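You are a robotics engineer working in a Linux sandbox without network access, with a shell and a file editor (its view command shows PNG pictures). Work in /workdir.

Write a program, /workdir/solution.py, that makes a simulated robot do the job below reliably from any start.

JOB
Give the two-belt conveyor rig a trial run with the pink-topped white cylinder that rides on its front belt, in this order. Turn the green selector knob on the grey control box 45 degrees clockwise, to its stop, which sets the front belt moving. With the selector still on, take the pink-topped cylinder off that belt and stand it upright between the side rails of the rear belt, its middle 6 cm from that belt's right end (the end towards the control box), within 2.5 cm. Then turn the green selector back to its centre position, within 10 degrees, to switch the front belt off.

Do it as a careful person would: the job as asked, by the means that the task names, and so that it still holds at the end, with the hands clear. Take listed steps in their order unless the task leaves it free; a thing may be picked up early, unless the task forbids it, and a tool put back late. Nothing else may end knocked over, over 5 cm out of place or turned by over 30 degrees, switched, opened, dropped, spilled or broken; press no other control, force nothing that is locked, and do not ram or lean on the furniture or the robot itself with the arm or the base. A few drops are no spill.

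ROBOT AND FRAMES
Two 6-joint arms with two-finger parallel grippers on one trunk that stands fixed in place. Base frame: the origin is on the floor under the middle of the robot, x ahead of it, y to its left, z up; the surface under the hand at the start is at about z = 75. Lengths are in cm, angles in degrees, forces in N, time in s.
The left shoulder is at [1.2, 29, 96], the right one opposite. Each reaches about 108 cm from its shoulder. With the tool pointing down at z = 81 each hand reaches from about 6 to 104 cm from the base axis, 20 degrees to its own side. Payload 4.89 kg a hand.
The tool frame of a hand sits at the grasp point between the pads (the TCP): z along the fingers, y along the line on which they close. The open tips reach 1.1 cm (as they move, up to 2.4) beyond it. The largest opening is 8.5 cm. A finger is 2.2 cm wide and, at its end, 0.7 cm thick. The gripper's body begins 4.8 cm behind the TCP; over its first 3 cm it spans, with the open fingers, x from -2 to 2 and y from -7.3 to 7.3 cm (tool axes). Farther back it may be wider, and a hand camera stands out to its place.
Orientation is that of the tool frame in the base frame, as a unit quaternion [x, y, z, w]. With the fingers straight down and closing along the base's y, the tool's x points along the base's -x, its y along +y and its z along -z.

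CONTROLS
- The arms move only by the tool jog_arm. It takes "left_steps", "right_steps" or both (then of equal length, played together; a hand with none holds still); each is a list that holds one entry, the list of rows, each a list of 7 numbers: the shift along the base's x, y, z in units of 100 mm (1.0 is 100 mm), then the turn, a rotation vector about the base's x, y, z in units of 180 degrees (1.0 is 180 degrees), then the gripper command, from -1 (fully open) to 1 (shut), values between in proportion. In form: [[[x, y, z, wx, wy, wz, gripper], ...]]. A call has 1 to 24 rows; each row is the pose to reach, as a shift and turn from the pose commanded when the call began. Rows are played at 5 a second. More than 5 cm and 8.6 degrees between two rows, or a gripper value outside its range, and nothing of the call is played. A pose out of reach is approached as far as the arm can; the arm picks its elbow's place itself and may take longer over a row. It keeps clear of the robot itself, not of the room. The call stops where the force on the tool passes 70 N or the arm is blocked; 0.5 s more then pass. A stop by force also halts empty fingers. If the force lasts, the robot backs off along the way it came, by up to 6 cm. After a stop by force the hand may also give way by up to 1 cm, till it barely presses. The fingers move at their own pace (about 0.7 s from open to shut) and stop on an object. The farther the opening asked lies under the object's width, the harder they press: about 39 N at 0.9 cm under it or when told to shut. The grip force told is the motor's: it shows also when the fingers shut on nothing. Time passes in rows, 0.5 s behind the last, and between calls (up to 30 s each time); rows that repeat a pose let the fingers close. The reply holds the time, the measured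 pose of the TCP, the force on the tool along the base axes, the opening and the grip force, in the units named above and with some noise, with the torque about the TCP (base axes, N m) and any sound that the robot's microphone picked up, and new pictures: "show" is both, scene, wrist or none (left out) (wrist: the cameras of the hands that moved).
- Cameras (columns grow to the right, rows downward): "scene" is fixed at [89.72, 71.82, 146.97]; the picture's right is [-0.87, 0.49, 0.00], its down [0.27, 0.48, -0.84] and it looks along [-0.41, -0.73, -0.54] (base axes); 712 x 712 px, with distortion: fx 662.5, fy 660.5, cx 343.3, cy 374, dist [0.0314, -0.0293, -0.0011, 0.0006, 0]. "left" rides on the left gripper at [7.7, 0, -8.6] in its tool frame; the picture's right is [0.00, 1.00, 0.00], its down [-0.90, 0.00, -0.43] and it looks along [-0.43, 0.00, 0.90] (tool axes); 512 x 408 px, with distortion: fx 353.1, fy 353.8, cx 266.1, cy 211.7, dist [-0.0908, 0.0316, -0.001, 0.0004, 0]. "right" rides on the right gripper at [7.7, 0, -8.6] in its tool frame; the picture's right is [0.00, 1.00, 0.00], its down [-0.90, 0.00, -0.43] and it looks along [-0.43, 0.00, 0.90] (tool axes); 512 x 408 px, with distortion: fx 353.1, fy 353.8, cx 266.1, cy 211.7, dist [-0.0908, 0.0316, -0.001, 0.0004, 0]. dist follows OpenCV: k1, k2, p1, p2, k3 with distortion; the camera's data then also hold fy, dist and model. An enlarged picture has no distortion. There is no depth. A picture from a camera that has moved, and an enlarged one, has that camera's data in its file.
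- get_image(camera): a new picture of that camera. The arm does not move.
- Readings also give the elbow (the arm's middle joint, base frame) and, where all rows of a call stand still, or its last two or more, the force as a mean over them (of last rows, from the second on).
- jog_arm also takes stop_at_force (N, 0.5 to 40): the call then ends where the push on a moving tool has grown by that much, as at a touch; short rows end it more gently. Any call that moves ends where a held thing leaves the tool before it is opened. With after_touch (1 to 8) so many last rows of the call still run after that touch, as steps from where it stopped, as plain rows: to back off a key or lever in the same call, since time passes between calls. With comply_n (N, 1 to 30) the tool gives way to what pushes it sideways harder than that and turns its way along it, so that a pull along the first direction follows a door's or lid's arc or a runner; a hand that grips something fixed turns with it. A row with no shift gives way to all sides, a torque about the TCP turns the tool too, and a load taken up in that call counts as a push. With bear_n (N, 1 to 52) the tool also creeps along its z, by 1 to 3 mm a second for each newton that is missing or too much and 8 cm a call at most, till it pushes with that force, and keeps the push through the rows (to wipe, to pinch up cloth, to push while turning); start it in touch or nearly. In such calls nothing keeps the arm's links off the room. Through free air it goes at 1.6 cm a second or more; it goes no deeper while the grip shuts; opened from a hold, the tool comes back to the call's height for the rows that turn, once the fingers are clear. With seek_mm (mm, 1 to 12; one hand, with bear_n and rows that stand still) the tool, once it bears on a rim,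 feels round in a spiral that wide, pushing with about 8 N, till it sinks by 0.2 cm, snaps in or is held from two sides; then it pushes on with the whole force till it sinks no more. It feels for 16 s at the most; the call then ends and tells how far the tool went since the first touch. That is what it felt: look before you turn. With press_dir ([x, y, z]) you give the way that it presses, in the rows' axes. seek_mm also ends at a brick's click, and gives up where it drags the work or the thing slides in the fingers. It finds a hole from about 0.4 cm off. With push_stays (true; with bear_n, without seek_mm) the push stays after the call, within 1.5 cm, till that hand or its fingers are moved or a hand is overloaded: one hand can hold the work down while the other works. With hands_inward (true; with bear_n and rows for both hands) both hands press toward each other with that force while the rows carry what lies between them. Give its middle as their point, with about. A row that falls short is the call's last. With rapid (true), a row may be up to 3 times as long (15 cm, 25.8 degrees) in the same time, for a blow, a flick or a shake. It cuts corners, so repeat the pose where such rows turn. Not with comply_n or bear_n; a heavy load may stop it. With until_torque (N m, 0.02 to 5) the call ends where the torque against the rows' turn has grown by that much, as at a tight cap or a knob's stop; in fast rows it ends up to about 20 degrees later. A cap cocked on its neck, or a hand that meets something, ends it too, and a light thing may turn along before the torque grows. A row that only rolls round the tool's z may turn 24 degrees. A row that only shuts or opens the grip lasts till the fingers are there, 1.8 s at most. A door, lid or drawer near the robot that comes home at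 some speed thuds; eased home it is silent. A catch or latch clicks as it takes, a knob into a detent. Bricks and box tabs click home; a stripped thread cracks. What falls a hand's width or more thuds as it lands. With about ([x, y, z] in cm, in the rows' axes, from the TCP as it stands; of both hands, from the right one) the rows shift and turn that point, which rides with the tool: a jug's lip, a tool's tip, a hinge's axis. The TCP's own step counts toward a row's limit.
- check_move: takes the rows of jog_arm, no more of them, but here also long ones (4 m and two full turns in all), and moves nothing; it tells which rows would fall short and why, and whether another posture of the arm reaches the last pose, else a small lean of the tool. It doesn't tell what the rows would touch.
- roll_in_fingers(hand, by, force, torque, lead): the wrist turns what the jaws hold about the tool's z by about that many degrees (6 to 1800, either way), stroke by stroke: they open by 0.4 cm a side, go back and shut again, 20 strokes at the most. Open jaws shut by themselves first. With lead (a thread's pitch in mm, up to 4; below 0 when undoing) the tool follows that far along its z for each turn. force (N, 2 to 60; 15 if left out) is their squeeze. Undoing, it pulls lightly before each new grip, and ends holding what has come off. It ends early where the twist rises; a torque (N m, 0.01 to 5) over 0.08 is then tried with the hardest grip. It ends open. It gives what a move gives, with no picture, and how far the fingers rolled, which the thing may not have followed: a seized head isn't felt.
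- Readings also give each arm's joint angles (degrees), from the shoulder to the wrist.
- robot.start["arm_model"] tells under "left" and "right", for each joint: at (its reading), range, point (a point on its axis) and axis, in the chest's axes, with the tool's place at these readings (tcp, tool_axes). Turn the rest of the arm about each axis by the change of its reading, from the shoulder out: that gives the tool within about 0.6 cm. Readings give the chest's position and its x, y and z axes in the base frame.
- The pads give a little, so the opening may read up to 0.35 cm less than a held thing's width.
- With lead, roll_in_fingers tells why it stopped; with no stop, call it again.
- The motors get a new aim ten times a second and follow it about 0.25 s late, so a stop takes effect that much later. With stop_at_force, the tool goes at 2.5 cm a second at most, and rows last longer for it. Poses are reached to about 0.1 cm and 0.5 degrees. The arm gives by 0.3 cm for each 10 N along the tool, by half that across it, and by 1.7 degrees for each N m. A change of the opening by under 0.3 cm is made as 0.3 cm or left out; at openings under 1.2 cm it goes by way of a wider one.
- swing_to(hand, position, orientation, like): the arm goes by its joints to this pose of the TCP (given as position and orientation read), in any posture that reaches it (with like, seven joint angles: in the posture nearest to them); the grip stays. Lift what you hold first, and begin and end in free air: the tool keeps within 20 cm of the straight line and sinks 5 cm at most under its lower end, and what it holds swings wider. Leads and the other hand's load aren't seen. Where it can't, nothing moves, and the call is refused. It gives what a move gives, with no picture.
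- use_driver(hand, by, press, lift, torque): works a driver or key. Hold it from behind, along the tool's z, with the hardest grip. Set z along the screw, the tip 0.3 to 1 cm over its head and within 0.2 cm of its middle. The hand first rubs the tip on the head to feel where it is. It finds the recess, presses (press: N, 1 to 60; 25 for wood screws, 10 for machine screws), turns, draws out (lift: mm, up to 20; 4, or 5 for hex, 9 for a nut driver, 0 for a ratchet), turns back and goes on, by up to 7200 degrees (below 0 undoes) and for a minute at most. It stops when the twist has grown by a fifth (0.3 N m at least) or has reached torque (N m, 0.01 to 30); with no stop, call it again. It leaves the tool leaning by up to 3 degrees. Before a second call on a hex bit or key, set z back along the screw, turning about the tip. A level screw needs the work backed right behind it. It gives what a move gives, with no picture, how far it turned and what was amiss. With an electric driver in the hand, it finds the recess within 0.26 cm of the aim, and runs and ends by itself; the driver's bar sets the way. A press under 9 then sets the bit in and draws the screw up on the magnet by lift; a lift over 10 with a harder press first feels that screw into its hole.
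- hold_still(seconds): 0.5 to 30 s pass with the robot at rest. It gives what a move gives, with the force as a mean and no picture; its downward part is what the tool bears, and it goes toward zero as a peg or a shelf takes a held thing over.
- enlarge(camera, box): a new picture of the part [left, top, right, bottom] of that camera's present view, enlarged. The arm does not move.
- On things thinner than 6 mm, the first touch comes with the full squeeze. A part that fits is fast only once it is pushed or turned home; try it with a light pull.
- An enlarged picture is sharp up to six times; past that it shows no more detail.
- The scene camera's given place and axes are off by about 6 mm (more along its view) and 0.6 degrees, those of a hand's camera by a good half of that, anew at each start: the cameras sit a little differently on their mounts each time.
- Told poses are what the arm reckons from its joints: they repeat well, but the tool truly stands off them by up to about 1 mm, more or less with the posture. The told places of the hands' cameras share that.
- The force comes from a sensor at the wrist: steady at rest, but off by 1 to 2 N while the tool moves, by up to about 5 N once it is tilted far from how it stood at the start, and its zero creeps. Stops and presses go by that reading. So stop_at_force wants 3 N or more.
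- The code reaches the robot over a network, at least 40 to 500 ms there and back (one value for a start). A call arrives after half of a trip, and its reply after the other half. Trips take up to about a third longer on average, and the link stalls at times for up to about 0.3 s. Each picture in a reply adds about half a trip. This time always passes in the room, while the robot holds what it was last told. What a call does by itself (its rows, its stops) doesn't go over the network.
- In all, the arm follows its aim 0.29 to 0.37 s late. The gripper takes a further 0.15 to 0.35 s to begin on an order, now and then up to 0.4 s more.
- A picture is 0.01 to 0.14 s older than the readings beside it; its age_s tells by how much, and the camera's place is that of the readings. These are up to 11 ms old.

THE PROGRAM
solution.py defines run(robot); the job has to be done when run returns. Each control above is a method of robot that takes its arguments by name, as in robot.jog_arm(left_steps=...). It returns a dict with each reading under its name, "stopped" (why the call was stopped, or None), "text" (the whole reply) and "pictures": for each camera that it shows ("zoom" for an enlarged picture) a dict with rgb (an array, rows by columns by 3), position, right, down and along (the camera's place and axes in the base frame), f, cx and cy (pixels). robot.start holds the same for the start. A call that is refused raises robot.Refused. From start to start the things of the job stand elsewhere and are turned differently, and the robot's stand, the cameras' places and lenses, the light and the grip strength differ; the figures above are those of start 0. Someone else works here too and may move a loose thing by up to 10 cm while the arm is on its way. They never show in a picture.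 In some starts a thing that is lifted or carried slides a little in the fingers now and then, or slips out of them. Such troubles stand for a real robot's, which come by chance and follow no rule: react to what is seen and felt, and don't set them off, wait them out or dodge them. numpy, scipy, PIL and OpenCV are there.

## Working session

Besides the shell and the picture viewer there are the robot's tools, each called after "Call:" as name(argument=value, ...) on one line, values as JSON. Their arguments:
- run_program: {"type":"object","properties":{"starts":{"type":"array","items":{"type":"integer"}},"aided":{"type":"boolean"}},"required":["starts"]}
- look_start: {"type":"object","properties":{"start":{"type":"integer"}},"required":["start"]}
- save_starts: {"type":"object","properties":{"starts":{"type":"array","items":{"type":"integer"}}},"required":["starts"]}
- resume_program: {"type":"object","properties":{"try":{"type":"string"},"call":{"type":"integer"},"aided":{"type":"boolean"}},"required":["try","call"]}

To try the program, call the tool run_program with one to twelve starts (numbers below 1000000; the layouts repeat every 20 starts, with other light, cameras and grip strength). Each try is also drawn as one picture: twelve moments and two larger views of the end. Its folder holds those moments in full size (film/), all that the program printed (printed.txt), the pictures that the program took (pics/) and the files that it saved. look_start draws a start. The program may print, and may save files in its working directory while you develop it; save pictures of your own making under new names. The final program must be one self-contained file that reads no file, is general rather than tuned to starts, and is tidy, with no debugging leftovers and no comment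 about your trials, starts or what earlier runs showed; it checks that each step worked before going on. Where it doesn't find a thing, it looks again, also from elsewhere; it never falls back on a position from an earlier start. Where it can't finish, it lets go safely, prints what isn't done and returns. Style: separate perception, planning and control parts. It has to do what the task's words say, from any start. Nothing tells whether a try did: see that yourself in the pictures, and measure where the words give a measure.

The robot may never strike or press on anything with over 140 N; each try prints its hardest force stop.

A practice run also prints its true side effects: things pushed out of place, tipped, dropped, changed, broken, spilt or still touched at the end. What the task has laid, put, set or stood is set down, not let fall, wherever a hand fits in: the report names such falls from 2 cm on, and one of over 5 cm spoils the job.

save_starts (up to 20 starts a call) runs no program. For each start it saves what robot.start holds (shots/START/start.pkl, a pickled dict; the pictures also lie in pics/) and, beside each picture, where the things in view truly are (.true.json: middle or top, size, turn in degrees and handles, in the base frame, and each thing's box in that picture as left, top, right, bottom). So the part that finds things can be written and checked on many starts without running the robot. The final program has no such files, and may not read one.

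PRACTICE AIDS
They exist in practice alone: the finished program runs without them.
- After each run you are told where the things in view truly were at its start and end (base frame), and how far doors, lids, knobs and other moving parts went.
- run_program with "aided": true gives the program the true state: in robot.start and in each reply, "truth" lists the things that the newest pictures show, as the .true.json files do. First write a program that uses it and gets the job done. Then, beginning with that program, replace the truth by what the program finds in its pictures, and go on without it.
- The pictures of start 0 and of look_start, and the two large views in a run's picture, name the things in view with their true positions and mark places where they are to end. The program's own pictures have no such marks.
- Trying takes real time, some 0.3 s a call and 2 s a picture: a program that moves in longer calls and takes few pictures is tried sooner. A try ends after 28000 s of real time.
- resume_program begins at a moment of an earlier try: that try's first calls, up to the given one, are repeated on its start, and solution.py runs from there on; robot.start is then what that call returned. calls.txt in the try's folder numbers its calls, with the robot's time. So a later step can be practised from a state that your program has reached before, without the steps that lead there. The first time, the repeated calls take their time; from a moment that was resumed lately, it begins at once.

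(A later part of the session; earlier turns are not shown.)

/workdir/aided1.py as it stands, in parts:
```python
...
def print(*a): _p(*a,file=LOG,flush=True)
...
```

View /tmp/a.png

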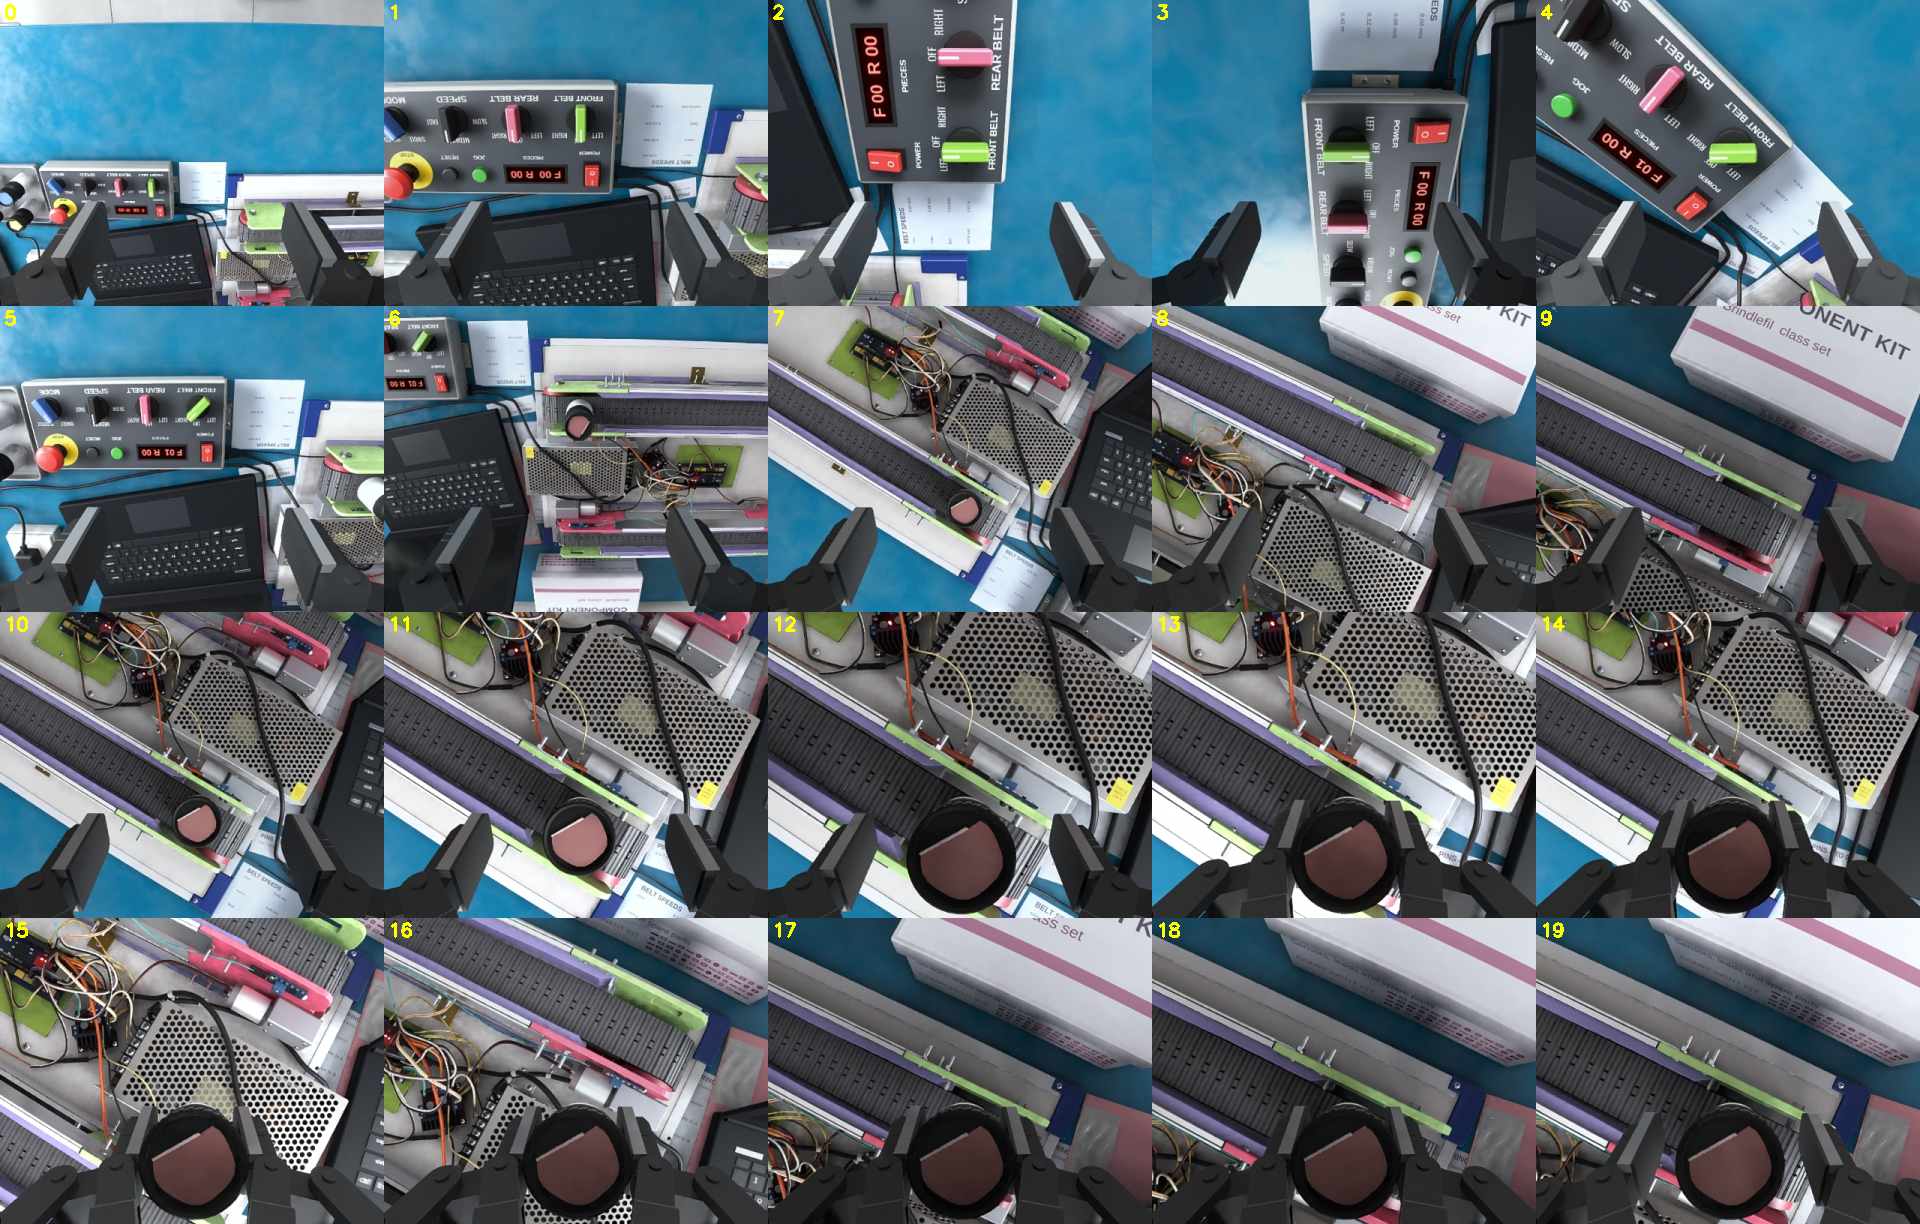

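Call:
run_program(starts=[1,2,3,4,5,6,7,9,10,11], aided=true)

```text
start 1: the program ran to its end; ended at 102 s after 42 calls; force stops 0; side effects: none; picture: runs/006_start1/film.png
truly, at the start (base frame, cm): front belt selector middle [49.6, -37.2, 80.2], turned to 0.0 degrees (shut -45.0, open 45.0); pink-topped cylinder middle [60.0, 28.9, 86.4], turned -90.0 degrees; rear belt right end top [85.1, -11.8, 82.9], turned -90.0 degrees; pink-spot cap middle [60.0, 28.9, 89.6], turned -90.0 degrees; rear belt selector middle [49.6, -43.8, 80.2], turned to 0.0 degrees (shut -45.0, open 45.0); speed dial middle [49.6, -50.4, 80.2], turned to 90.0 degrees (shut 0.0, open 180.0); emergency stop button middle [55.8, -57.1, 81.9], slid to 0.0 (shut 0.0, open 0.6); jog button middle [55.9, -48.5, 79.4], slid to -0.0 (shut 0.0, open 0.3); power switch middle [55.9, -36.0, 79.6], turned to 11.0 degrees (shut -11.0, open 11.0); front idler wheel middle [59.1, 30.9, 80.1], turned to 0.0 degrees (shut 0.0, open 360.0); reset button middle [55.9, -52.0, 79.4], slid to -0.0 (shut 0.0, open 0.3); mode dial middle [49.6, -56.9, 80.2], turned to 0.0 degrees (shut 0.0, open 60.0); blue-spot cap middle [51.1, -66.7, 82.1], turned -90.0 degrees; yellow-spot cap middle [57.9, -66.7, 82.1], turned 10.0 degrees; mains cord middle [67.5, -42.8, 75.7]; speed table note middle [51.9, -27.1, 75.1], its own corners [[46.7, -22.1, 75.0], [46.6, -32.1, 75.0], [57.1, -32.1, 75.0], [57.2, -22.1, 75.0]], 100% lying open
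truly, at the end (base frame, cm): front belt selector middle [49.6, -37.2, 80.2], turned to -0.1 degrees (shut -45.0, open 45.0); pink-topped cylinder middle [85.1, -11.8, 86.4], turned -97.0 degrees; rear belt right end top [85.1, -11.8, 82.9], turned -90.0 degrees; rear belt selector middle [49.6, -43.8, 80.2], turned to 0.0 degrees (shut -45.0, open 45.0); power switch middle [55.9, -36.0, 79.6], turned to 11.0 degrees (shut -11.0, open 11.0); speed dial middle [49.6, -50.4, 80.2], turned to 90.0 degrees (shut 0.0, open 180.0); jog button middle [55.9, -48.5, 79.4], slid to -0.0 (shut 0.0, open 0.3); reset button middle [55.9, -52.0, 79.4], slid to -0.0 (shut 0.0, open 0.3); emergency stop button middle [55.8, -57.1, 81.9], slid to 0.0 (shut 0.0, open 0.6); speed table note middle [51.9, -27.1, 75.1], its own corners [[46.7, -22.1, 75.0], [46.6, -32.1, 75.0], [57.1, -32.1, 75.0], [57.2, -22.1, 75.0]], 100% lying open; mode dial middle [49.6, -56.9, 80.2], turned to 0.0 degrees (shut 0.0, open 60.0); front drive wheel middle [59.1, -16.6, 80.1], turned to 925.2 degrees (shut 0.0, open 360.0); pin note middle [61.2, -26.1, 75.0], its own corners [[58.7, -22.0, 75.0], [60.6, -30.8, 75.0], [63.6, -30.1, 75.0], [61.7, -21.3, 75.0]], 100% lying open; mains cord middle [67.5, -42.8, 75.7]; sensor lead middle [58.4, -17.8, 75.9]; control lead middle [67.9, -18.7, 78.8]
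truly, parts that move: front belt selector turns from -45 (shut) to 45 (open) degrees: 0 at the start, -0.3 to 45 on the way, -0.1 at the end; rear belt selector turns from -45 (shut) to 45 (open) degrees: 0 at the start, 0 to 0 on the way, 0 at the end; speed dial turns from 0 (shut) to 180 (open) degrees: 90 at the start, 90 to 90 on the way, 90 at the end; emergency stop button slides from 0 (shut) to 6 (open) mm: 0 at the start, 0 to 0 on the way, 0 at the end; jog button slides from 0 (shut) to 3 (open) mm: -0 at the start, -0 to -0 on the way, -0 at the end; power switch turns from -11 (shut) to 11 (open) degrees: 11 at the start, 11 to 11 on the way, 11 at the end; front idler wheel turns from 0 (shut) to 360 (open) degrees: 0 at the start, 0 to 925.2 on the way, 925.2 at the end; reset button slides from 0 (shut) to 3 (open) mm: -0 at the start, -0 to -0 on the way, -0 at the end

start 2: the program ran to its end; ended at 100 s after 42 calls; force stops 0; side effects: none; picture: runs/006_start2/film.png
truly, at the start (base frame, cm): front belt selector middle [49.6, -37.2, 80.2], turned to 0.0 degrees (shut -45.0, open 45.0); pink-topped cylinder middle [60.0, 28.9, 86.4], turned -90.0 degrees; rear belt right end top [85.0, -11.8, 82.9], turned -90.0 degrees; emergency stop button middle [55.8, -57.1, 81.9], slid to 0.0 (shut 0.0, open 0.6); reset button middle [55.9, -52.0, 79.4], slid to -0.0 (shut 0.0, open 0.3); jog button middle [55.9, -48.5, 79.4], slid to -0.0 (shut 0.0, open 0.3); speed dial middle [49.6, -50.4, 80.2], turned to 90.0 degrees (shut 0.0, open 180.0); yellow-spot cap middle [57.9, -66.7, 82.1], turned 10.0 degrees; mode dial middle [49.6, -56.9, 80.2], turned to 0.0 degrees (shut 0.0, open 60.0); rear belt selector middle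 [49.6, -43.8, 80.2], turned to 0.0 degrees (shut -45.0, open 45.0); blue-spot cap middle [51.1, -66.7, 82.1], turned -90.0 degrees; power switch middle [55.9, -36.0, 79.6], turned to 11.0 degrees (shut -11.0, open 11.0); mains cord middle [67.5, -42.8, 75.7]; laptop lid middle [88.6, -40.4, 88.5], turned to 100.9 degrees (shut 0.0, open 135.0); yellow-topped cylinder middle [57.9, -66.7, 78.9], turned 10.0 degrees; black laptop middle [75.3, -42.8, 76.0], turned -80.0 degrees
truly, at the end (base frame, cm): front belt selector middle [49.6, -37.2, 80.2], turned to 0.2 degrees (shut -45.0, open 45.0); pink-topped cylinder middle [85.1, -11.9, 86.4], turned -97.0 degrees; rear belt right end top [85.0, -11.8, 82.9], turned -90.0 degrees; rear belt selector middle [49.6, -43.8, 80.2], turned to 0.0 degrees (shut -45.0, open 45.0); power switch middle [55.9, -36.0, 79.6], turned to 11.0 degrees (shut -11.0, open 11.0); speed dial middle [49.6, -50.4, 80.2], turned to 90.0 degrees (shut 0.0, open 180.0); jog button middle [55.9, -48.5, 79.4], slid to -0.0 (shut 0.0, open 0.3); reset button middle [55.9, -52.0, 79.4], slid to -0.0 (shut 0.0, open 0.3); emergency stop button middle [55.8, -57.1, 81.9], slid to 0.0 (shut 0.0, open 0.6); speed table note middle [51.9, -27.1, 75.1], its own corners [[46.6, -22.1, 75.0], [46.6, -32.1, 75.0], [57.1, -32.1, 75.0], [57.1, -22.1, 75.0]], 100% lying open; mode dial middle [49.6, -56.9, 80.2], turned to 0.0 degrees (shut 0.0, open 60.0); front drive wheel middle [59.0, -16.6, 80.1], turned to 925.2 degrees (shut 0.0, open 360.0); pin note middle [61.1, -26.1, 75.0], its own corners [[58.7, -22.0, 75.0], [60.6, -30.8, 75.0], [63.6, -30.1, 75.0], [61.7, -21.3, 75.0]], 100% lying open; mains cord middle [67.5, -42.8, 75.7]; sensor lead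 middle [58.4, -17.8, 75.9]; control lead middle [67.9, -18.7, 78.8]
truly, parts that move: front belt selector turns from -45 (shut) to 45 (open) degrees: 0 at the start, 0 to 45 on the way, 0.2 at the end; emergency stop button slides from 0 (shut) to 6 (open) mm: 0 at the start, 0 to 0 on the way, 0 at the end; reset button slides from 0 (shut) to 3 (open) mm: -0 at the start, -0 to -0 on the way, -0 at the end; jog button slides from 0 (shut) to 3 (open) mm: -0 at the start, -0 to -0 on the way, -0 at the end; speed dial turns from 0 (shut) to 180 (open) degrees: 90 at the start, 90 to 90 on the way, 90 at the end; mode dial turns from 0 (shut) to 60 (open) degrees: 0 at the start, 0 to 0 on the way, 0 at the end; rear belt selector turns from -45 (shut) to 45 (open) degrees: 0 at the start, 0 to 0 on the way, 0 at the end; power switch turns from -11 (shut) to 11 (open) degrees: 11 at the start, 11 to 11 on the way, 11 at the end

start 3: the program ran to its end; ended at 112 s after 42 calls; force stops 0; side effects: none; picture: runs/006_start3/film.png
truly, at the start (base frame, cm): front belt selector middle [49.6, -32.2, 80.2], turned to 0.0 degrees (shut -45.0, open 45.0); pink-topped cylinder middle [60.0, 33.9, 86.4], turned -90.0 degrees; rear belt right end top [85.0, -6.8, 82.9], turned -90.0 degrees; pink-spot cap middle [60.0, 33.9, 89.6], turned -90.0 degrees; power switch middle [55.9, -31.0, 79.6], turned to 11.0 degrees (shut -11.0, open 11.0); rear belt selector middle [49.6, -38.8, 80.2], turned to 0.0 degrees (shut -45.0, open 45.0); jog button middle [55.9, -43.5, 79.4], slid to -0.0 (shut 0.0, open 0.3); emergency stop button middle [55.8, -52.1, 81.9], slid to 0.0 (shut 0.0, open 0.6); reset button middle [55.9, -47.0, 79.4],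 slid to -0.0 (shut 0.0, open 0.3); speed dial middle [49.6, -45.4, 80.2], turned to 90.0 degrees (shut 0.0, open 180.0); mains cord middle [67.5, -37.8, 75.7]; laptop lid middle [88.6, -35.4, 88.5], turned to 100.9 degrees (shut 0.0, open 135.0); mode dial middle [49.6, -51.9, 80.2], turned to 0.0 degrees (shut 0.0, open 60.0); front idler wheel middle [59.1, 35.9, 80.1], turned to 0.0 degrees (shut 0.0, open 360.0); black laptop middle [75.3, -37.8, 76.0], turned -80.0 degrees; pin note middle [61.1, -21.1, 75.0], its own corners [[58.7, -17.0, 75.0], [60.6, -25.8, 75.0], [63.6, -25.1, 75.0], [61.7, -16.3, 75.0]], 100% lying open
truly, at the end (base frame, cm): front belt selector middle [49.6, -32.2, 80.2], turned to -0.0 degrees (shut -45.0, open 45.0); pink-topped cylinder middle [85.0, -6.8, 86.4], turned -99.0 degrees; rear belt right end top [85.0, -6.8, 82.9], turned -90.0 degrees; rear belt selector middle [49.6, -38.8, 80.2], turned to 0.0 degrees (shut -45.0, open 45.0); power switch middle [55.9, -31.0, 79.6], turned to 11.0 degrees (shut -11.0, open 11.0); speed dial middle [49.6, -45.4, 80.2], turned to 90.0 degrees (shut 0.0, open 180.0); jog button middle [55.9, -43.5, 79.4], slid to -0.0 (shut 0.0, open 0.3); reset button middle [55.9, -47.0, 79.4], slid to -0.0 (shut 0.0, open 0.3); emergency stop button middle [55.8, -52.1, 81.9], slid to 0.0 (shut 0.0, open 0.6); speed table note middle [51.9, -22.1, 75.1], its own corners [[46.6, -17.1, 75.0], [46.6, -27.1, 75.0], [57.1, -27.1, 75.0], [57.1, -17.1, 75.0]], 100% lying open; mode dial middle [49.6, -51.9, 80.2], turned to 0.0 degrees (shut 0.0, open 60.0); front drive wheel middle [59.0, -11.6, 80.1], turned to 925.2 degrees (shut 0.0, open 360.0); pin note middle [61.1, -21.1, 75.0], its own corners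 [[58.7, -17.0, 75.0], [60.6, -25.8, 75.0], [63.6, -25.1, 75.0], [61.7, -16.3, 75.0]], 100% lying open; mains cord middle [67.5, -37.8, 75.7]; sensor lead middle [58.4, -12.8, 75.9]; control lead middle [67.9, -13.7, 78.8]
truly, parts that move: front belt selector turns from -45 (shut) to 45 (open) degrees: 0 at the start, 0 to 45 on the way, -0 at the end; power switch turns from -11 (shut) to 11 (open) degrees: 11 at the start, 11 to 11 on the way, 11 at the end; rear belt selector turns from -45 (shut) to 45 (open) degrees: 0 at the start, 0 to 0 on the way, 0 at the end; jog button slides from 0 (shut) to 3 (open) mm: -0 at the start, -0 to -0 on the way, -0 at the end; emergency stop button slides from 0 (shut) to 6 (open) mm: 0 at the start, 0 to 0 on the way, 0 at the end; reset button slides from 0 (shut) to 3 (open) mm: -0 at the start, -0 to -0 on the way, -0 at the end; speed dial turns from 0 (shut) to 180 (open) degrees: 90 at the start, 90 to 90 on the way, 90 at the end; laptop lid turns from 0 (shut) to 135 (open) degrees: 100.9 at the start, 100.9 to 100.9 on the way, 100.9 at the end

start 4: the program ran to its end; ended at 105 s after 42 calls; force stops 0; side effects: none; picture: runs/006_start4/film.png
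truly, at the start (base frame, cm): front belt selector middle [59.6, -27.2, 80.2], turned to 0.0 degrees (shut -45.0, open 45.0); pink-topped cylinder middle [70.0, 38.9, 86.4], turned -90.0 degrees; rear belt right end top [95.0, -1.8, 82.9], turned -90.0 degrees; pink-spot cap middle [70.0, 38.9, 89.6], turned -90.0 degrees; rear belt selector middle [59.6, -33.8, 80.2], turned to 0.0 degrees (shut -45.0, open 45.0); speed dial middle [59.6, -40.4, 80.2], turned to 90.0 degrees (shut 0.0, open 180.0); power switch middle [65.9, -26.0, 79.6], turned to 11.0 degrees (shut -11.0, open 11.0); jog button middle [65.9, -38.5, 79.4], slid to -0.0 (shut 0.0, open 0.3); emergency stop button middle [65.8, -47.1, 81.9], slid to 0.0 (shut 0.0, open 0.6); reset button middle [65.9, -42.0, 79.4], slid to -0.0 (shut 0.0, open 0.3); mode dial middle [59.6, -46.9, 80.2], turned to 0.0 degrees (shut 0.0, open 60.0); blue-spot cap middle [61.1, -56.7, 82.1], turned -90.0 degrees; front idler wheel middle [69.1, 40.9, 80.1], turned to 0.0 degrees (shut 0.0, open 360.0); yellow-spot cap middle [67.9, -56.7, 82.1], turned 10.0 degrees; mains cord middle [77.5, -32.8, 75.7]; speed table note middle [61.9, -17.1, 75.1], its own corners [[56.6, -12.1, 75.0], [56.6, -22.1, 75.0], [67.1, -22.1, 75.0], [67.1, -12.1, 75.0]], 100% lying open
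truly, at the end (base frame, cm): front belt selector middle [59.6, -27.2, 80.2], turned to -0.1 degrees (shut -45.0, open 45.0); pink-topped cylinder middle [95.1, -1.8, 86.4], turned -97.0 degrees; rear belt right end top [95.0, -1.8, 82.9], turned -90.0 degrees; rear belt selector middle [59.6, -33.8, 80.2], turned to 0.0 degrees (shut -45.0, open 45.0); power switch middle [65.9, -26.0, 79.6], turned to 11.0 degrees (shut -11.0, open 11.0); speed dial middle [59.6, -40.4, 80.2], turned to 90.0 degrees (shut 0.0, open 180.0); jog button middle [65.9, -38.5, 79.4], slid to -0.0 (shut 0.0, open 0.3); reset button middle [65.9, -42.0, 79.4], slid to -0.0 (shut 0.0, open 0.3); emergency stop button middle [65.8, -47.1, 81.9], slid to 0.0 (shut 0.0, open 0.6); speed table note middle [61.9, -17.1, 75.1], its own corners [[56.6, -12.1, 75.0], [56.6, -22.1, 75.0], [67.1, -22.1, 75.0], [67.1, -12.1, 75.0]], 100% lying open; mode dial middle [59.6, -46.9, 80.2], turned to 0.0 degrees (shut 0.0, open 60.0); front drive wheel middle [69.1, -6.6, 80.1], turned to 925.2 degrees (shut 0.0, open 360.0); pin note middle [71.1, -16.1, 75.0], its own corners [[68.7, -12.0, 75.0], [70.6, -20.8, 75.0], [73.6, -20.1, 75.0], [71.7, -11.3, 75.0]], 100% lying open; mains cord middle [77.5, -32.8, 75.7]; sensor lead middle [68.4, -7.8, 75.9]; control lead middle [77.9, -8.7, 78.8]
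truly, parts that move: front belt selector turns from -45 (shut) to 45 (open) degrees: 0 at the start, -0.1 to 45 on the way, -0.1 at the end; rear belt selector turns from -45 (shut) to 45 (open) degrees: 0 at the start, 0 to 0 on the way, 0 at the end; speed dial turns from 0 (shut) to 180 (open) degrees: 90 at the start, 90 to 90 on the way, 90 at the end; power switch turns from -11 (shut) to 11 (open) degrees: 11 at the start, 11 to 11 on the way, 11 at the end; jog button slides from 0 (shut) to 3 (open) mm: -0 at the start, -0 to -0 on the way, -0 at the end; emergency stop button slides from 0 (shut) to 6 (open) mm: 0 at the start, 0 to 0 on the way, 0 at the end; reset button slides from 0 (shut) to 3 (open) mm: -0 at the start, -0 to -0 on the way, -0 at the end; mode dial turns from 0 (shut) to 60 (open) degrees: 0 at the start, 0 to 0 on the way, 0 at the end

start 5: the program ran to its end; ended at 108 s after 44 calls; force stops 0; side effects: none; picture: runs/006_start5/film.png
truly, at the start (base frame, cm): front belt selector middle [49.6, -22.2, 80.2], turned to 0.0 degrees (shut -45.0, open 45.0); pink-topped cylinder middle [60.0, 43.9, 86.4], turned -90.0 degrees; rear belt right end top [85.1, 3.2, 82.9], turned -90.0 degrees; pink-spot cap middle [60.0, 43.9, 89.6], turned -90.0 degrees; rear belt selector middle [49.6, -28.8, 80.2], turned to 0.0 degrees (shut -45.0, open 45.0); power switch middle [55.9, -21.0, 79.6], turned to 11.0 degrees (shut -11.0, open 11.0); speed dial middle [49.6, -35.4, 80.2], turned to 90.0 degrees (shut 0.0, open 180.0); front idler wheel middle [59.1, 45.9, 80.1], turned to 0.0 degrees (shut 0.0, open 360.0); jog button middle [55.9, -33.5, 79.4], slid to -0.0 (shut 0.0, open 0.3); reset button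 middle [55.9, -37.0, 79.4], slid to -0.0 (shut 0.0, open 0.3); emergency stop button middle [55.8, -42.1, 81.9], slid to 0.0 (shut 0.0, open 0.6); mode dial middle [49.6, -41.9, 80.2], turned to 0.0 degrees (shut 0.0, open 60.0); speed table note middle [51.9, -12.1, 75.1], its own corners [[46.6, -7.1, 75.0], [46.6, -17.1, 75.0], [57.1, -17.1, 75.0], [57.1, -7.1, 75.0]], 100% lying open; front drive wheel middle [59.1, -1.6, 80.1], turned to 0.0 degrees (shut 0.0, open 360.0); mains cord middle [67.5, -27.8, 75.7]; pin note middle [61.1, -11.1, 75.0], its own corners [[58.7, -7.0, 75.0], [60.6, -15.8, 75.0], [63.6, -15.1, 75.0], [61.7, -6.3, 75.0]], 100% lying open
truly, at the end (base frame, cm): front belt selector middle [49.6, -22.2, 80.2], turned to -0.1 degrees (shut -45.0, open 45.0); pink-topped cylinder middle [85.1, 3.2, 86.4], turned -79.0 degrees; rear belt right end top [85.1, 3.2, 82.9], turned -90.0 degrees; rear belt selector middle [49.6, -28.8, 80.2], turned to 0.0 degrees (shut -45.0, open 45.0); power switch middle [55.9, -21.0, 79.6], turned to 11.0 degrees (shut -11.0, open 11.0); speed dial middle [49.6, -35.4, 80.2], turned to 90.0 degrees (shut 0.0, open 180.0); jog button middle [55.9, -33.5, 79.4], slid to -0.0 (shut 0.0, open 0.3); reset button middle [55.9, -37.0, 79.4], slid to -0.0 (shut 0.0, open 0.3); emergency stop button middle [55.8, -42.1, 81.9], slid to 0.0 (shut 0.0, open 0.6); speed table note middle [51.9, -12.1, 75.1], its own corners [[46.6, -7.1, 75.0], [46.6, -17.1, 75.0], [57.1, -17.1, 75.0], [57.1, -7.1, 75.0]], 100% lying open; mode dial middle [49.6, -41.9, 80.2], turned to 0.0 degrees (shut 0.0, open 60.0); front drive wheel middle [59.1, -1.6, 80.1], turned to 925.2 degrees (shut 0.0, open 360.0); pin note middle [61.1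, -11.1, 75.0], its own corners [[58.7, -7.0, 75.0], [60.6, -15.8, 75.0], [63.6, -15.1, 75.0], [61.7, -6.3, 75.0]], 100% lying open; mains cord middle [67.5, -27.8, 75.7]; sensor lead middle [58.4, -2.8, 75.9]; control lead middle [67.9, -3.7, 78.8]
truly, parts that move: front belt selector turns from -45 (shut) to 45 (open) degrees: 0 at the start, -0.1 to 45 on the way, -0.1 at the end; rear belt selector turns from -45 (shut) to 45 (open) degrees: 0 at the start, 0 to 0 on the way, 0 at the end; power switch turns from -11 (shut) to 11 (open) degrees: 11 at the start, 11 to 11 on the way, 11 at the end; speed dial turns from 0 (shut) to 180 (open) degrees: 90 at the start, 90 to 90 on the way, 90 at the end; front idler wheel turns from 0 (shut) to 360 (open) degrees: 0 at the start, 0 to 925.2 on the way, 925.2 at the end; jog button slides from 0 (shut) to 3 (open) mm: -0 at the start, -0 to -0 on the way, -0 at the end; reset button slides from 0 (shut) to 3 (open) mm: -0 at the start, -0 to -0 on the way, -0 at the end; emergency stop button slides from 0 (shut) to 6 (open) mm: 0 at the start, 0 to 0 on the way, 0 at the end

start 6: the program ran to its end; ended at 103 s after 42 calls; force stops 0; side effects: none; picture: runs/006_start6/film.png
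truly, at the start (base frame, cm): front belt selector middle [59.6, -27.2, 80.2], turned to 0.0 degrees (shut -45.0, open 45.0); pink-topped cylinder middle [70.0, 38.9, 86.4], turned -90.0 degrees; rear belt right end top [95.0, -1.8, 82.9], turned -90.0 degrees; rear belt selector middle [59.6, -33.8, 80.2], turned to 0.0 degrees (shut -45.0, open 45.0); speed dial middle [59.6, -40.4, 80.2], turned to 90.0 degrees (shut 0.0, open 180.0); power switch middle [65.9, -26.0, 79.6], turned to 11.0 degrees (shut -11.0, open 11.0); jog button middle [65.9, -38.5, 79.4], slid to -0.0 (shut 0.0, open 0.3); emergency stop button middle [65.8, -47.1, 81.9], slid to 0.0 (shut 0.0, open 0.6); reset button middle [65.9, -42.0, 79.4], slid to -0.0 (shut 0.0, open 0.3); mode dial middle [59.6, -46.9, 80.2], turned to 0.0 degrees (shut 0.0, open 60.0); pink-spot cap middle [70.0, 38.9, 89.6], turned -90.0 degrees; front drive wheel middle [69.1, -6.6, 80.1], turned to 0.0 degrees (shut 0.0, open 360.0); blue-spot cap middle [61.1, -56.7, 82.1], turned -90.0 degrees; speed table note middle [61.9, -17.1, 75.1], its own corners [[56.6, -12.1, 75.0], [56.6, -22.1, 75.0], [67.1, -22.1, 75.0], [67.1, -12.1, 75.0]], 100% lying open; yellow-spot cap middle [67.9, -56.7, 82.1], turned 10.0 degrees; mains cord middle [77.5, -32.8, 75.7]
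truly, at the end (base frame, cm): front belt selector middle [59.6, -27.2, 80.2], turned to -0.0 degrees (shut -45.0, open 45.0); pink-topped cylinder middle [95.1, -1.8, 86.4], turned -97.0 degrees; rear belt right end top [95.0, -1.8, 82.9], turned -90.0 degrees; rear belt selector middle [59.6, -33.8, 80.2], turned to 0.0 degrees (shut -45.0, open 45.0); power switch middle [65.9, -26.0, 79.6], turned to 11.0 degrees (shut -11.0, open 11.0); speed dial middle [59.6, -40.4, 80.2], turned to 90.0 degrees (shut 0.0, open 180.0); jog button middle [65.9, -38.5, 79.4], slid to -0.0 (shut 0.0, open 0.3); reset button middle [65.9, -42.0, 79.4], slid to -0.0 (shut 0.0, open 0.3); emergency stop button middle [65.8, -47.1, 81.9], slid to 0.0 (shut 0.0, open 0.6); speed table note middle [61.9, -17.1, 75.1], its own corners [[56.6, -12.1, 75.0], [56.6, -22.1, 75.0], [67.1, -22.1, 75.0], [67.1, -12.1, 75.0]], 100% lying open; mode dial middle [59.6, -46.9, 80.2], turned to 0.0 degrees (shut 0.0, open 60.0); front drive wheel middle [69.1, -6.6, 80.1], turned to 925.2 degrees (shut 0.0, open 360.0); pin note middle [71.1, -16.1, 75.0], its own corners [[68.7, -12.0, 75.0], [70.6, -20.8, 75.0], [73.6, -20.1, 75.0], [71.7, -11.3, 75.0]], 100% lying open; mains cord middle [77.5, -32.8, 75.7]; sensor lead middle [68.4, -7.8, 75.9]; control lead middle [77.9, -8.7, 78.8]
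truly, parts that move: front belt selector turns from -45 (shut) to 45 (open) degrees: 0 at the start, 0 to 45 on the way, -0 at the end; rear belt selector turns from -45 (shut) to 45 (open) degrees: 0 at the start, 0 to 0 on the way, 0 at the end; speed dial turns from 0 (shut) to 180 (open) degrees: 90 at the start, 90 to 90 on the way, 90 at the end; power switch turns from -11 (shut) to 11 (open) degrees: 11 at the start, 11 to 11 on the way, 11 at the end; jog button slides from 0 (shut) to 3 (open) mm: -0 at the start, -0 to -0 on the way, -0 at the end; emergency stop button slides from 0 (shut) to 6 (open) mm: 0 at the start, 0 to 0 on the way, 0 at the end; reset button slides from 0 (shut) to 3 (open) mm: -0 at the start, -0 to -0 on the way, -0 at the end; mode dial turns from 0 (shut) to 60 (open) degrees: 0 at the start, 0 to 0 on the way, 0 at the end

start 7: the program ran to its end; ended at 103 s after 42 calls; force stops 0; side effects: none; picture: runs/006_start7/film.png
truly, at the start (base frame, cm): front belt selector middle [59.6, -32.2, 80.2], turned to 0.0 degrees (shut -45.0, open 45.0); pink-topped cylinder middle [70.0, 33.9, 86.4], turned -90.0 degrees; rear belt right end top [95.0, -6.8, 82.9], turned -90.0 degrees; pink-spot cap middle [70.0, 33.9, 89.6], turned -90.0 degrees; rear belt selector middle [59.6, -38.8, 80.2], turned to 0.0 degrees (shut -45.0, open 45.0); speed dial middle [59.6, -45.4, 80.2], turned to 90.0 degrees (shut 0.0, open 180.0); emergency stop button middle [65.8, -52.1, 81.9], slid to 0.0 (shut 0.0, open 0.6); jog button middle [65.9, -43.5, 79.4], slid to -0.0 (shut 0.0, open 0.3); mode dial middle [59.6, -51.9, 80.2], turned to 0.0 degrees (shut 0.0, open 60.0); reset button middle [65.9, -47.0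, 79.4], slid to -0.0 (shut 0.0, open 0.3); power switch middle [65.9, -31.0, 79.6], turned to 11.0 degrees (shut -11.0, open 11.0); blue-spot cap middle [61.1, -61.7, 82.1], turned -90.0 degrees; yellow-spot cap middle [67.9, -61.7, 82.1], turned 10.0 degrees; front idler wheel middle [69.1, 35.9, 80.1], turned to 0.0 degrees (shut 0.0, open 360.0); blue-topped cylinder middle [61.1, -61.7, 78.9], turned -90.0 degrees; mains cord middle [77.5, -37.8, 75.7]
truly, at the end (base frame, cm): front belt selector middle [59.6, -32.2, 80.2], turned to -0.0 degrees (shut -45.0, open 45.0); pink-topped cylinder middle [95.1, -6.8, 86.4], turned -96.0 degrees; rear belt right end top [95.0, -6.8, 82.9], turned -90.0 degrees; rear belt selector middle [59.6, -38.8, 80.2], turned to 0.0 degrees (shut -45.0, open 45.0); power switch middle [65.9, -31.0, 79.6], turned to 11.0 degrees (shut -11.0, open 11.0); speed dial middle [59.6, -45.4, 80.2], turned to 90.0 degrees (shut 0.0, open 180.0); jog button middle [65.9, -43.5, 79.4], slid to -0.0 (shut 0.0, open 0.3); reset button middle [65.9, -47.0, 79.4], slid to -0.0 (shut 0.0, open 0.3); emergency stop button middle [65.8, -52.1, 81.9], slid to 0.0 (shut 0.0, open 0.6); speed table note middle [61.9, -22.1, 75.1], its own corners [[56.6, -17.1, 75.0], [56.6, -27.1, 75.0], [67.1, -27.1, 75.0], [67.1, -17.1, 75.0]], 100% lying open; mode dial middle [59.6, -51.9, 80.2], turned to 0.0 degrees (shut 0.0, open 60.0); front drive wheel middle [69.0, -11.6, 80.1], turned to 925.2 degrees (shut 0.0, open 360.0); pin note middle [71.1, -21.1, 75.0], its own corners [[68.7, -17.0, 75.0], [70.6, -25.8, 75.0], [73.6, -25.1, 75.0], [71.7, -16.3, 75.0]], 100% lying open; mains cord middle [77.5, -37.8, 75.7]; sensor lead middle [68.4, -12.8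, 75.9]; control lead middle [77.9, -13.7, 78.8]
truly, parts that move: front belt selector turns from -45 (shut) to 45 (open) degrees: 0 at the start, -0.1 to 45 on the way, -0 at the end; rear belt selector turns from -45 (shut) to 45 (open) degrees: 0 at the start, 0 to 0 on the way, 0 at the end; speed dial turns from 0 (shut) to 180 (open) degrees: 90 at the start, 90 to 90 on the way, 90 at the end; emergency stop button slides from 0 (shut) to 6 (open) mm: 0 at the start, 0 to 0 on the way, 0 at the end; jog button slides from 0 (shut) to 3 (open) mm: -0 at the start, -0 to -0 on the way, -0 at the end; mode dial turns from 0 (shut) to 60 (open) degrees: 0 at the start, 0 to 0 on the way, 0 at the end; reset button slides from 0 (shut) to 3 (open) mm: -0 at the start, -0 to -0 on the way, -0 at the end; power switch turns from -11 (shut) to 11 (open) degrees: 11 at the start, 11 to 11 on the way, 11 at the end

start 9: the program ran to its end; ended at 107 s after 42 calls; force stops 0; side effects: none; picture: runs/006_start9/film.png
truly, at the start (base frame, cm): front belt selector middle [49.6, -37.2, 80.2], turned to 0.0 degrees (shut -45.0, open 45.0); pink-topped cylinder middle [60.0, 28.9, 86.4], turned -90.0 degrees; rear belt right end top [85.1, -11.8, 82.9], turned -90.0 degrees; pink-spot cap middle [60.0, 28.9, 89.6], turned -90.0 degrees; rear belt selector middle [49.6, -43.8, 80.2], turned to 0.0 degrees (shut -45.0, open 45.0); power switch middle [55.9, -36.0, 79.6], turned to 11.0 degrees (shut -11.0, open 11.0); front drive wheel middle [59.1, -16.6, 80.1], turned to 0.0 degrees (shut 0.0, open 360.0); speed dial middle [49.6, -50.4, 80.2], turned to 90.0 degrees (shut 0.0, open 180.0); jog button middle [55.9, -48.5, 79.4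], slid to -0.0 (shut 0.0, open 0.3); front idler wheel middle [59.1, 30.9, 80.1], turned to 0.0 degrees (shut 0.0, open 360.0); reset button middle [55.9, -52.0, 79.4], slid to -0.0 (shut 0.0, open 0.3); emergency stop button middle [55.8, -57.1, 81.9], slid to 0.0 (shut 0.0, open 0.6); control lead middle [67.9, -18.7, 78.8]; sensor lead middle [58.4, -17.8, 75.9]; mode dial middle [49.6, -56.9, 80.2], turned to 0.0 degrees (shut 0.0, open 60.0); speed table note middle [51.9, -27.1, 75.1], its own corners [[46.7, -22.1, 75.0], [46.6, -32.1, 75.0], [57.1, -32.1, 75.0], [57.2, -22.1, 75.0]], 100% lying open
truly, at the end (base frame, cm): front belt selector middle [49.6, -37.2, 80.2], turned to 0.2 degrees (shut -45.0, open 45.0); pink-topped cylinder middle [84.9, -11.9, 86.4], turned -99.0 degrees; rear belt right end top [85.1, -11.8, 82.9], turned -90.0 degrees; rear belt selector middle [49.6, -43.8, 80.2], turned to 0.0 degrees (shut -45.0, open 45.0); power switch middle [55.9, -36.0, 79.6], turned to 11.0 degrees (shut -11.0, open 11.0); speed dial middle [49.6, -50.4, 80.2], turned to 90.0 degrees (shut 0.0, open 180.0); jog button middle [55.9, -48.5, 79.4], slid to -0.0 (shut 0.0, open 0.3); reset button middle [55.9, -52.0, 79.4], slid to -0.0 (shut 0.0, open 0.3); emergency stop button middle [55.8, -57.1, 81.9], slid to 0.0 (shut 0.0, open 0.6); speed table note middle [51.9, -27.1, 75.1], its own corners [[46.7, -22.1, 75.0], [46.6, -32.1, 75.0], [57.1, -32.1, 75.0], [57.2, -22.1, 75.0]], 100% lying open; mode dial middle [49.6, -56.9, 80.2], turned to 0.0 degrees (shut 0.0, open 60.0); front drive wheel middle [59.1, -16.6, 80.1], turned to 925.2 degrees (shut 0.0, open 360.0); pin note middle [61.2, -26.1, 75.0], its own corners [[58.7, -22.0, 75.0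], [60.6, -30.8, 75.0], [63.6, -30.1, 75.0], [61.7, -21.3, 75.0]], 100% lying open; mains cord middle [67.5, -42.8, 75.7]; sensor lead middle [58.4, -17.8, 75.9]; control lead middle [67.9, -18.7, 78.8]
truly, parts that move: front belt selector turns from -45 (shut) to 45 (open) degrees: 0 at the start, 0 to 45 on the way, 0.2 at the end; rear belt selector turns from -45 (shut) to 45 (open) degrees: 0 at the start, 0 to 0 on the way, 0 at the end; power switch turns from -11 (shut) to 11 (open) degrees: 11 at the start, 11 to 11 on the way, 11 at the end; front drive wheel turns from 0 (shut) to 360 (open) degrees: 0 at the start, 0 to 925.2 on the way, 925.2 at the end; speed dial turns from 0 (shut) to 180 (open) degrees: 90 at the start, 90 to 90 on the way, 90 at the end; jog button slides from 0 (shut) to 3 (open) mm: -0 at the start, -0 to -0 on the way, -0 at the end; front idler wheel turns from 0 (shut) to 360 (open) degrees: 0 at the start, 0 to 925.2 on the way, 925.2 at the end; reset button slides from 0 (shut) to 3 (open) mm: -0 at the start, -0 to -0 on the way, -0 at the end

start 10: the program ran to its end; ended at 106 s after 42 calls; force stops 0; side effects: none; picture: runs/006_start10/film.png
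truly, at the start (base frame, cm): front belt selector middle [49.6, -37.2, 80.2], turned to 0.0 degrees (shut -45.0, open 45.0); pink-topped cylinder middle [60.0, 28.9, 86.4], turned -90.0 degrees; rear belt right end top [85.0, -11.8, 82.9], turned -90.0 degrees; emergency stop button middle [55.8, -57.1, 81.9], slid to 0.0 (shut 0.0, open 0.6); jog button middle [55.9, -48.5, 79.4], slid to -0.0 (shut 0.0, open 0.3); reset button middle [55.9, -52.0, 79.4], slid to -0.0 (shut 0.0, open 0.3); laptop lid middle [88.6, -40.4, 88.5], turned to 100.9 degrees (shut 0.0, open 135.0); power switch middle [55.9, -36.0, 79.6], turned to 11.0 degrees (shut -11.0, open 11.0); rear belt selector middle [49.6, -43.8, 80.2], turned to 0.0 degrees (shut -45.0, open 45.0); speed dial middle [49.6, -50.4, 80.2], turned to 90.0 degrees (shut 0.0, open 180.0); pink-spot cap middle [60.0, 28.9, 89.6], turned -90.0 degrees; mains cord middle [67.5, -42.8, 75.7]; mode dial middle [49.6, -56.9, 80.2], turned to 0.0 degrees (shut 0.0, open 60.0); yellow-spot cap middle [57.9, -66.7, 82.1], turned 10.0 degrees; black laptop middle [75.3, -42.8, 76.0], turned -80.0 degrees; blue-spot cap middle [51.1, -66.7, 82.1], turned -90.0 degrees
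truly, at the end (base frame, cm): front belt selector middle [49.6, -37.2, 80.2], turned to -0.2 degrees (shut -45.0, open 45.0); pink-topped cylinder middle [85.1, -11.9, 86.4], turned -97.0 degrees; rear belt right end top [85.0, -11.8, 82.9], turned -90.0 degrees; rear belt selector middle [49.6, -43.8, 80.2], turned to 0.0 degrees (shut -45.0, open 45.0); power switch middle [55.9, -36.0, 79.6], turned to 11.0 degrees (shut -11.0, open 11.0); speed dial middle [49.6, -50.4, 80.2], turned to 90.0 degrees (shut 0.0, open 180.0); jog button middle [55.9, -48.5, 79.4], slid to -0.0 (shut 0.0, open 0.3); reset button middle [55.9, -52.0, 79.4], slid to -0.0 (shut 0.0, open 0.3); emergency stop button middle [55.8, -57.1, 81.9], slid to 0.0 (shut 0.0, open 0.6); speed table note middle [51.9, -27.1, 75.1], its own corners [[46.6, -22.1, 75.0], [46.6, -32.1, 75.0], [57.1, -32.1, 75.0], [57.1, -22.1, 75.0]], 100% lying open; mode dial middle [49.6, -56.9, 80.2], turned to 0.0 degrees (shut 0.0, open 60.0); front drive wheel middle [59.0, -16.6, 80.1], turned to 925.2 degrees (shut 0.0, open 360.0); pin note middle [61.1, -26.1, 75.0], its own corners [[58.7, -22.0, 75.0], [60.6, -30.8, 75.0], [63.6, -30.1, 75.0], [61.7, -21.3, 75.0]], 100% lying open; mains cord middle [67.5, -42.8, 75.7]; sensor lead middle [58.4, -17.8, 75.9]; control lead middle [67.9, -18.7, 78.8]
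truly, parts that move: front belt selector turns from -45 (shut) to 45 (open) degrees: 0 at the start, -0.2 to 45 on the way, -0.2 at the end; emergency stop button slides from 0 (shut) to 6 (open) mm: 0 at the start, 0 to 0 on the way, 0 at the end; jog button slides from 0 (shut) to 3 (open) mm: -0 at the start, -0 to -0 on the way, -0 at the end; reset button slides from 0 (shut) to 3 (open) mm: -0 at the start, -0 to -0 on the way, -0 at the end; laptop lid turns from 0 (shut) to 135 (open) degrees: 100.9 at the start, 100.9 to 100.9 on the way, 100.9 at the end; power switch turns from -11 (shut) to 11 (open) degrees: 11 at the start, 11 to 11 on the way, 11 at the end; rear belt selector turns from -45 (shut) to 45 (open) degrees: 0 at the start, 0 to 0 on the way, 0 at the end; speed dial turns from 0 (shut) to 180 (open) degrees: 90 at the start, 90 to 90 on the way, 90 at the end

start 11: the program ran to its end; ended at 102 s after 42 calls; force stops 0; side effects: none; picture: runs/006_start11/film.png
truly, at the start (base frame, cm): front belt selector middle [49.6, -27.2, 80.2], turned to 0.0 degrees (shut -45.0, open 45.0); pink-topped cylinder middle [60.0, 34.6, 86.4], turned -90.0 degrees; rear belt right end top [85.1, -1.8, 82.9], turned -90.0 degrees; pink-spot cap middle [60.0, 34.6, 89.6], turned -90.0 degrees; front idler wheel middle [59.1, 40.9, 80.1], turned to 0.0 degrees (shut 0.0, open 360.0); rear belt selector middle [49.6, -33.8, 80.2], turned to 0.0 degrees (shut -45.0, open 45.0); power switch middle [55.9, -26.0, 79.6], turned to 11.0 degrees (shut -11.0, open 11.0); speed dial middle [49.6, -40.4, 80.2], turned to 90.0 degrees (shut 0.0, open 180.0); jog button middle [55.9, -38.5, 79.4], slid to -0.0 (shut 0.0, open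 0.3); front drive wheel middle [59.1, -6.6, 80.1], turned to 0.0 degrees (shut 0.0, open 360.0); reset button middle [55.9, -42.0, 79.4], slid to -0.0 (shut 0.0, open 0.3); emergency stop button middle [55.8, -47.1, 81.9], slid to 0.0 (shut 0.0, open 0.6); mode dial middle [49.6, -46.9, 80.2], turned to 0.0 degrees (shut 0.0, open 60.0); rear idler wheel middle [84.3, 41.8, 80.1], turned to 0.0 degrees (shut 0.0, open 360.0); speed table note middle [51.9, -17.1, 75.1], its own corners [[46.7, -12.1, 75.0], [46.6, -22.1, 75.0], [57.1, -22.1, 75.0], [57.2, -12.1, 75.0]], 100% lying open; control lead middle [67.9, -8.7, 78.8]
truly, at the end (base frame, cm): front belt selector middle [49.6, -27.2, 80.2], turned to 0.1 degrees (shut -45.0, open 45.0); pink-topped cylinder middle [85.2, -1.6, 86.4], turned -100.0 degrees; rear belt right end top [85.1, -1.8, 82.9], turned -90.0 degrees; rear belt selector middle [49.6, -33.8, 80.2], turned to 0.0 degrees (shut -45.0, open 45.0); power switch middle [55.9, -26.0, 79.6], turned to 11.0 degrees (shut -11.0, open 11.0); speed dial middle [49.6, -40.4, 80.2], turned to 90.0 degrees (shut 0.0, open 180.0); jog button middle [55.9, -38.5, 79.4], slid to -0.0 (shut 0.0, open 0.3); reset button middle [55.9, -42.0, 79.4], slid to -0.0 (shut 0.0, open 0.3); emergency stop button middle [55.8, -47.1, 81.9], slid to 0.0 (shut 0.0, open 0.6); speed table note middle [51.9, -17.1, 75.1], its own corners [[46.7, -12.1, 75.0], [46.6, -22.1, 75.0], [57.1, -22.1, 75.0], [57.2, -12.1, 75.0]], 100% lying open; mode dial middle [49.6, -46.9, 80.2], turned to 0.0 degrees (shut 0.0, open 60.0); front drive wheel middle [59.1, -6.6, 80.1], turned to 830.9 degrees (shut 0.0, open 360.0); pin note middle [61.2, -16.1, 75.0], its own corners [[58.7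, -12.0, 75.0], [60.6, -20.8, 75.0], [63.6, -20.1, 75.0], [61.7, -11.3, 75.0]], 100% lying open; mains cord middle [67.5, -32.8, 75.7]; sensor lead middle [58.4, -7.8, 75.9]; control lead middle [67.9, -8.7, 78.8]
truly, parts that move: front belt selector turns from -45 (shut) to 45 (open) degrees: 0 at the start, 0 to 45 on the way, 0.1 at the end; front idler wheel turns from 0 (shut) to 360 (open) degrees: 0 at the start, 0 to 830.9 on the way, 830.9 at the end; rear belt selector turns from -45 (shut) to 45 (open) degrees: 0 at the start, 0 to 0 on the way, 0 at the end; power switch turns from -11 (shut) to 11 (open) degrees: 11 at the start, 11 to 11 on the way, 11 at the end; speed dial turns from 0 (shut) to 180 (open) degrees: 90 at the start, 90 to 90 on the way, 90 at the end; jog button slides from 0 (shut) to 3 (open) mm: -0 at the start, -0 to -0 on the way, -0 at the end; front drive wheel turns from 0 (shut) to 360 (open) degrees: 0 at the start, 0 to 830.9 on the way, 830.9 at the end; reset button slides from 0 (shut) to 3 (open) mm: -0 at the start, -0 to -0 on the way, -0 at the end
```

```bash
cd /workdir; python3 - <<'E'
import glob,re,numpy as np
for f in sorted(glob.glob('runs/006*/log.txt')):
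    out=[]
    for l in open(f):
        m=re.match(r'(belt|hover|around|lift|carry|set|open) \S+ \w+ (\[.*?\]).*cyl (\[.*?\]) (\d+)',l)
        if m:
            p=np.array(eval(m[2]));c=np.array(eval(m[3])); out.append(f"{m[1]}:{np.round(c-p,1).tolist()}/{m[4]}" if m[1] not in('belt','hover') else f'{m[1]}{c[1]}')
    print(f[9:17],' '.join(out).replace(', ',','))
E
```

```text
start1/l belt-13.4 hover-13.4 around:[0.0,0.0,-1.4]/0 lift:[0.0,-0.0,-1.4]/1 carry:[-0.0,-0.1,-1.4]/0 carry:[-0.0,0.0,-1.4]/0 carry:[-0.0,-0.0,-1.4]/0 set:[-0.0,-0.0,-1.4]/0 open:[-0.0,-0.0,-1.4]/0
start10/ belt-13.4 hover-13.4 around:[0.0,-0.0,-1.3]/0 lift:[0.1,-0.1,-1.3]/1 carry:[0.1,-0.0,-1.3]/0 carry:[0.1,-0.1,-1.3]/0 carry:[0.1,-0.1,-1.3]/0 set:[0.1,-0.1,-1.3]/0 open:[0.1,-0.1,-1.3]/0
start11/ belt-3.4 hover-3.4 around:[-0.0,-0.0,-1.4]/0 lift:[0.0,-0.0,-1.4]/0 carry:[0.0,0.0,-1.4]/0 carry:[-0.1,0.0,-1.8]/5 carry:[-0.1,0.0,-1.8]/5 set:[-0.1,0.0,-1.8]/5 open:[0.1,0.2,-1.9]/0
start2/l belt-13.4 hover-13.4 around:[0.1,-0.1,-1.4]/0 lift:[0.0,-0.0,-1.4]/1 carry:[0.1,-0.1,-1.4]/1 carry:[0.0,-0.1,-1.5]/0 carry:[0.0,-0.0,-1.4]/0 set:[0.0,-0.1,-1.4]/0 open:[0.0,-0.1,-1.4]/0
start3/l belt-8.4 hover-8.4 around:[0.0,-0.0,-1.4]/0 lift:[0.1,0.0,-1.4]/0 carry:[0.1,0.0,-1.4]/0 carry:[0.0,-0.0,-1.5]/0 carry:[0.1,0.0,-1.4]/0 set:[0.1,0.1,-1.4]/0 open:[0.1,-0.0,-1.4]/0
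start4/l belt-3.4 hover-3.4 around:[0.0,0.0,-1.4]/0 lift:[-0.0,0.0,-1.4]/1 carry:[0.0,0.0,-1.4]/0 carry:[0.0,-0.0,-1.4]/0 carry:[0.0,-0.0,-1.4]/1 set:[0.0,-0.0,-1.4]/0 open:[0.0,-0.0,-1.4]/0
start5/l belt1.6 hover1.6 around:[-0.0,0.0,-1.4]/0 lift:[0.0,0.0,-1.4]/0 carry:[-0.0,0.0,-1.4]/0 carry:[0.0,0.1,-1.3]/0 carry:[0.0,0.1,-1.4]/0 set:[0.0,0.0,-1.4]/0 open:[-0.1,0.0,-1.4]/0
start6/l belt-3.4 hover-3.4 around:[0.0,0.0,-1.3]/0 lift:[0.0,-0.0,-1.3]/0 carry:[0.0,0.0,-1.3]/0 carry:[0.0,-0.0,-1.4]/0 carry:[0.0,0.0,-1.3]/0 set:[0.1,0.0,-1.3]/0 open:[0.1,0.0,-1.3]/0
start7/l belt-8.4 hover-8.4 around:[-0.0,-0.0,-1.5]/0 lift:[0.0,-0.0,-1.4]/1 carry:[0.0,-0.0,-1.5]/0 carry:[0.0,-0.0,-1.5]/0 carry:[-0.0,-0.1,-1.5]/1 set:[0.0,-0.1,-1.5]/1 open:[0.0,-0.1,-1.5]/0
start9/l belt-13.4 hover-13.4 around:[-0.0,-0.0,-1.4]/0 lift:[-0.1,-0.0,-1.4]/0 carry:[-0.1,-0.0,-1.4]/0 carry:[-0.1,-0.1,-1.4]/0 carry:[-0.1,0.0,-1.4]/0 set:[-0.2,-0.1,-1.4]/0 open:[-0.2,-0.1,-1.4]/0
```

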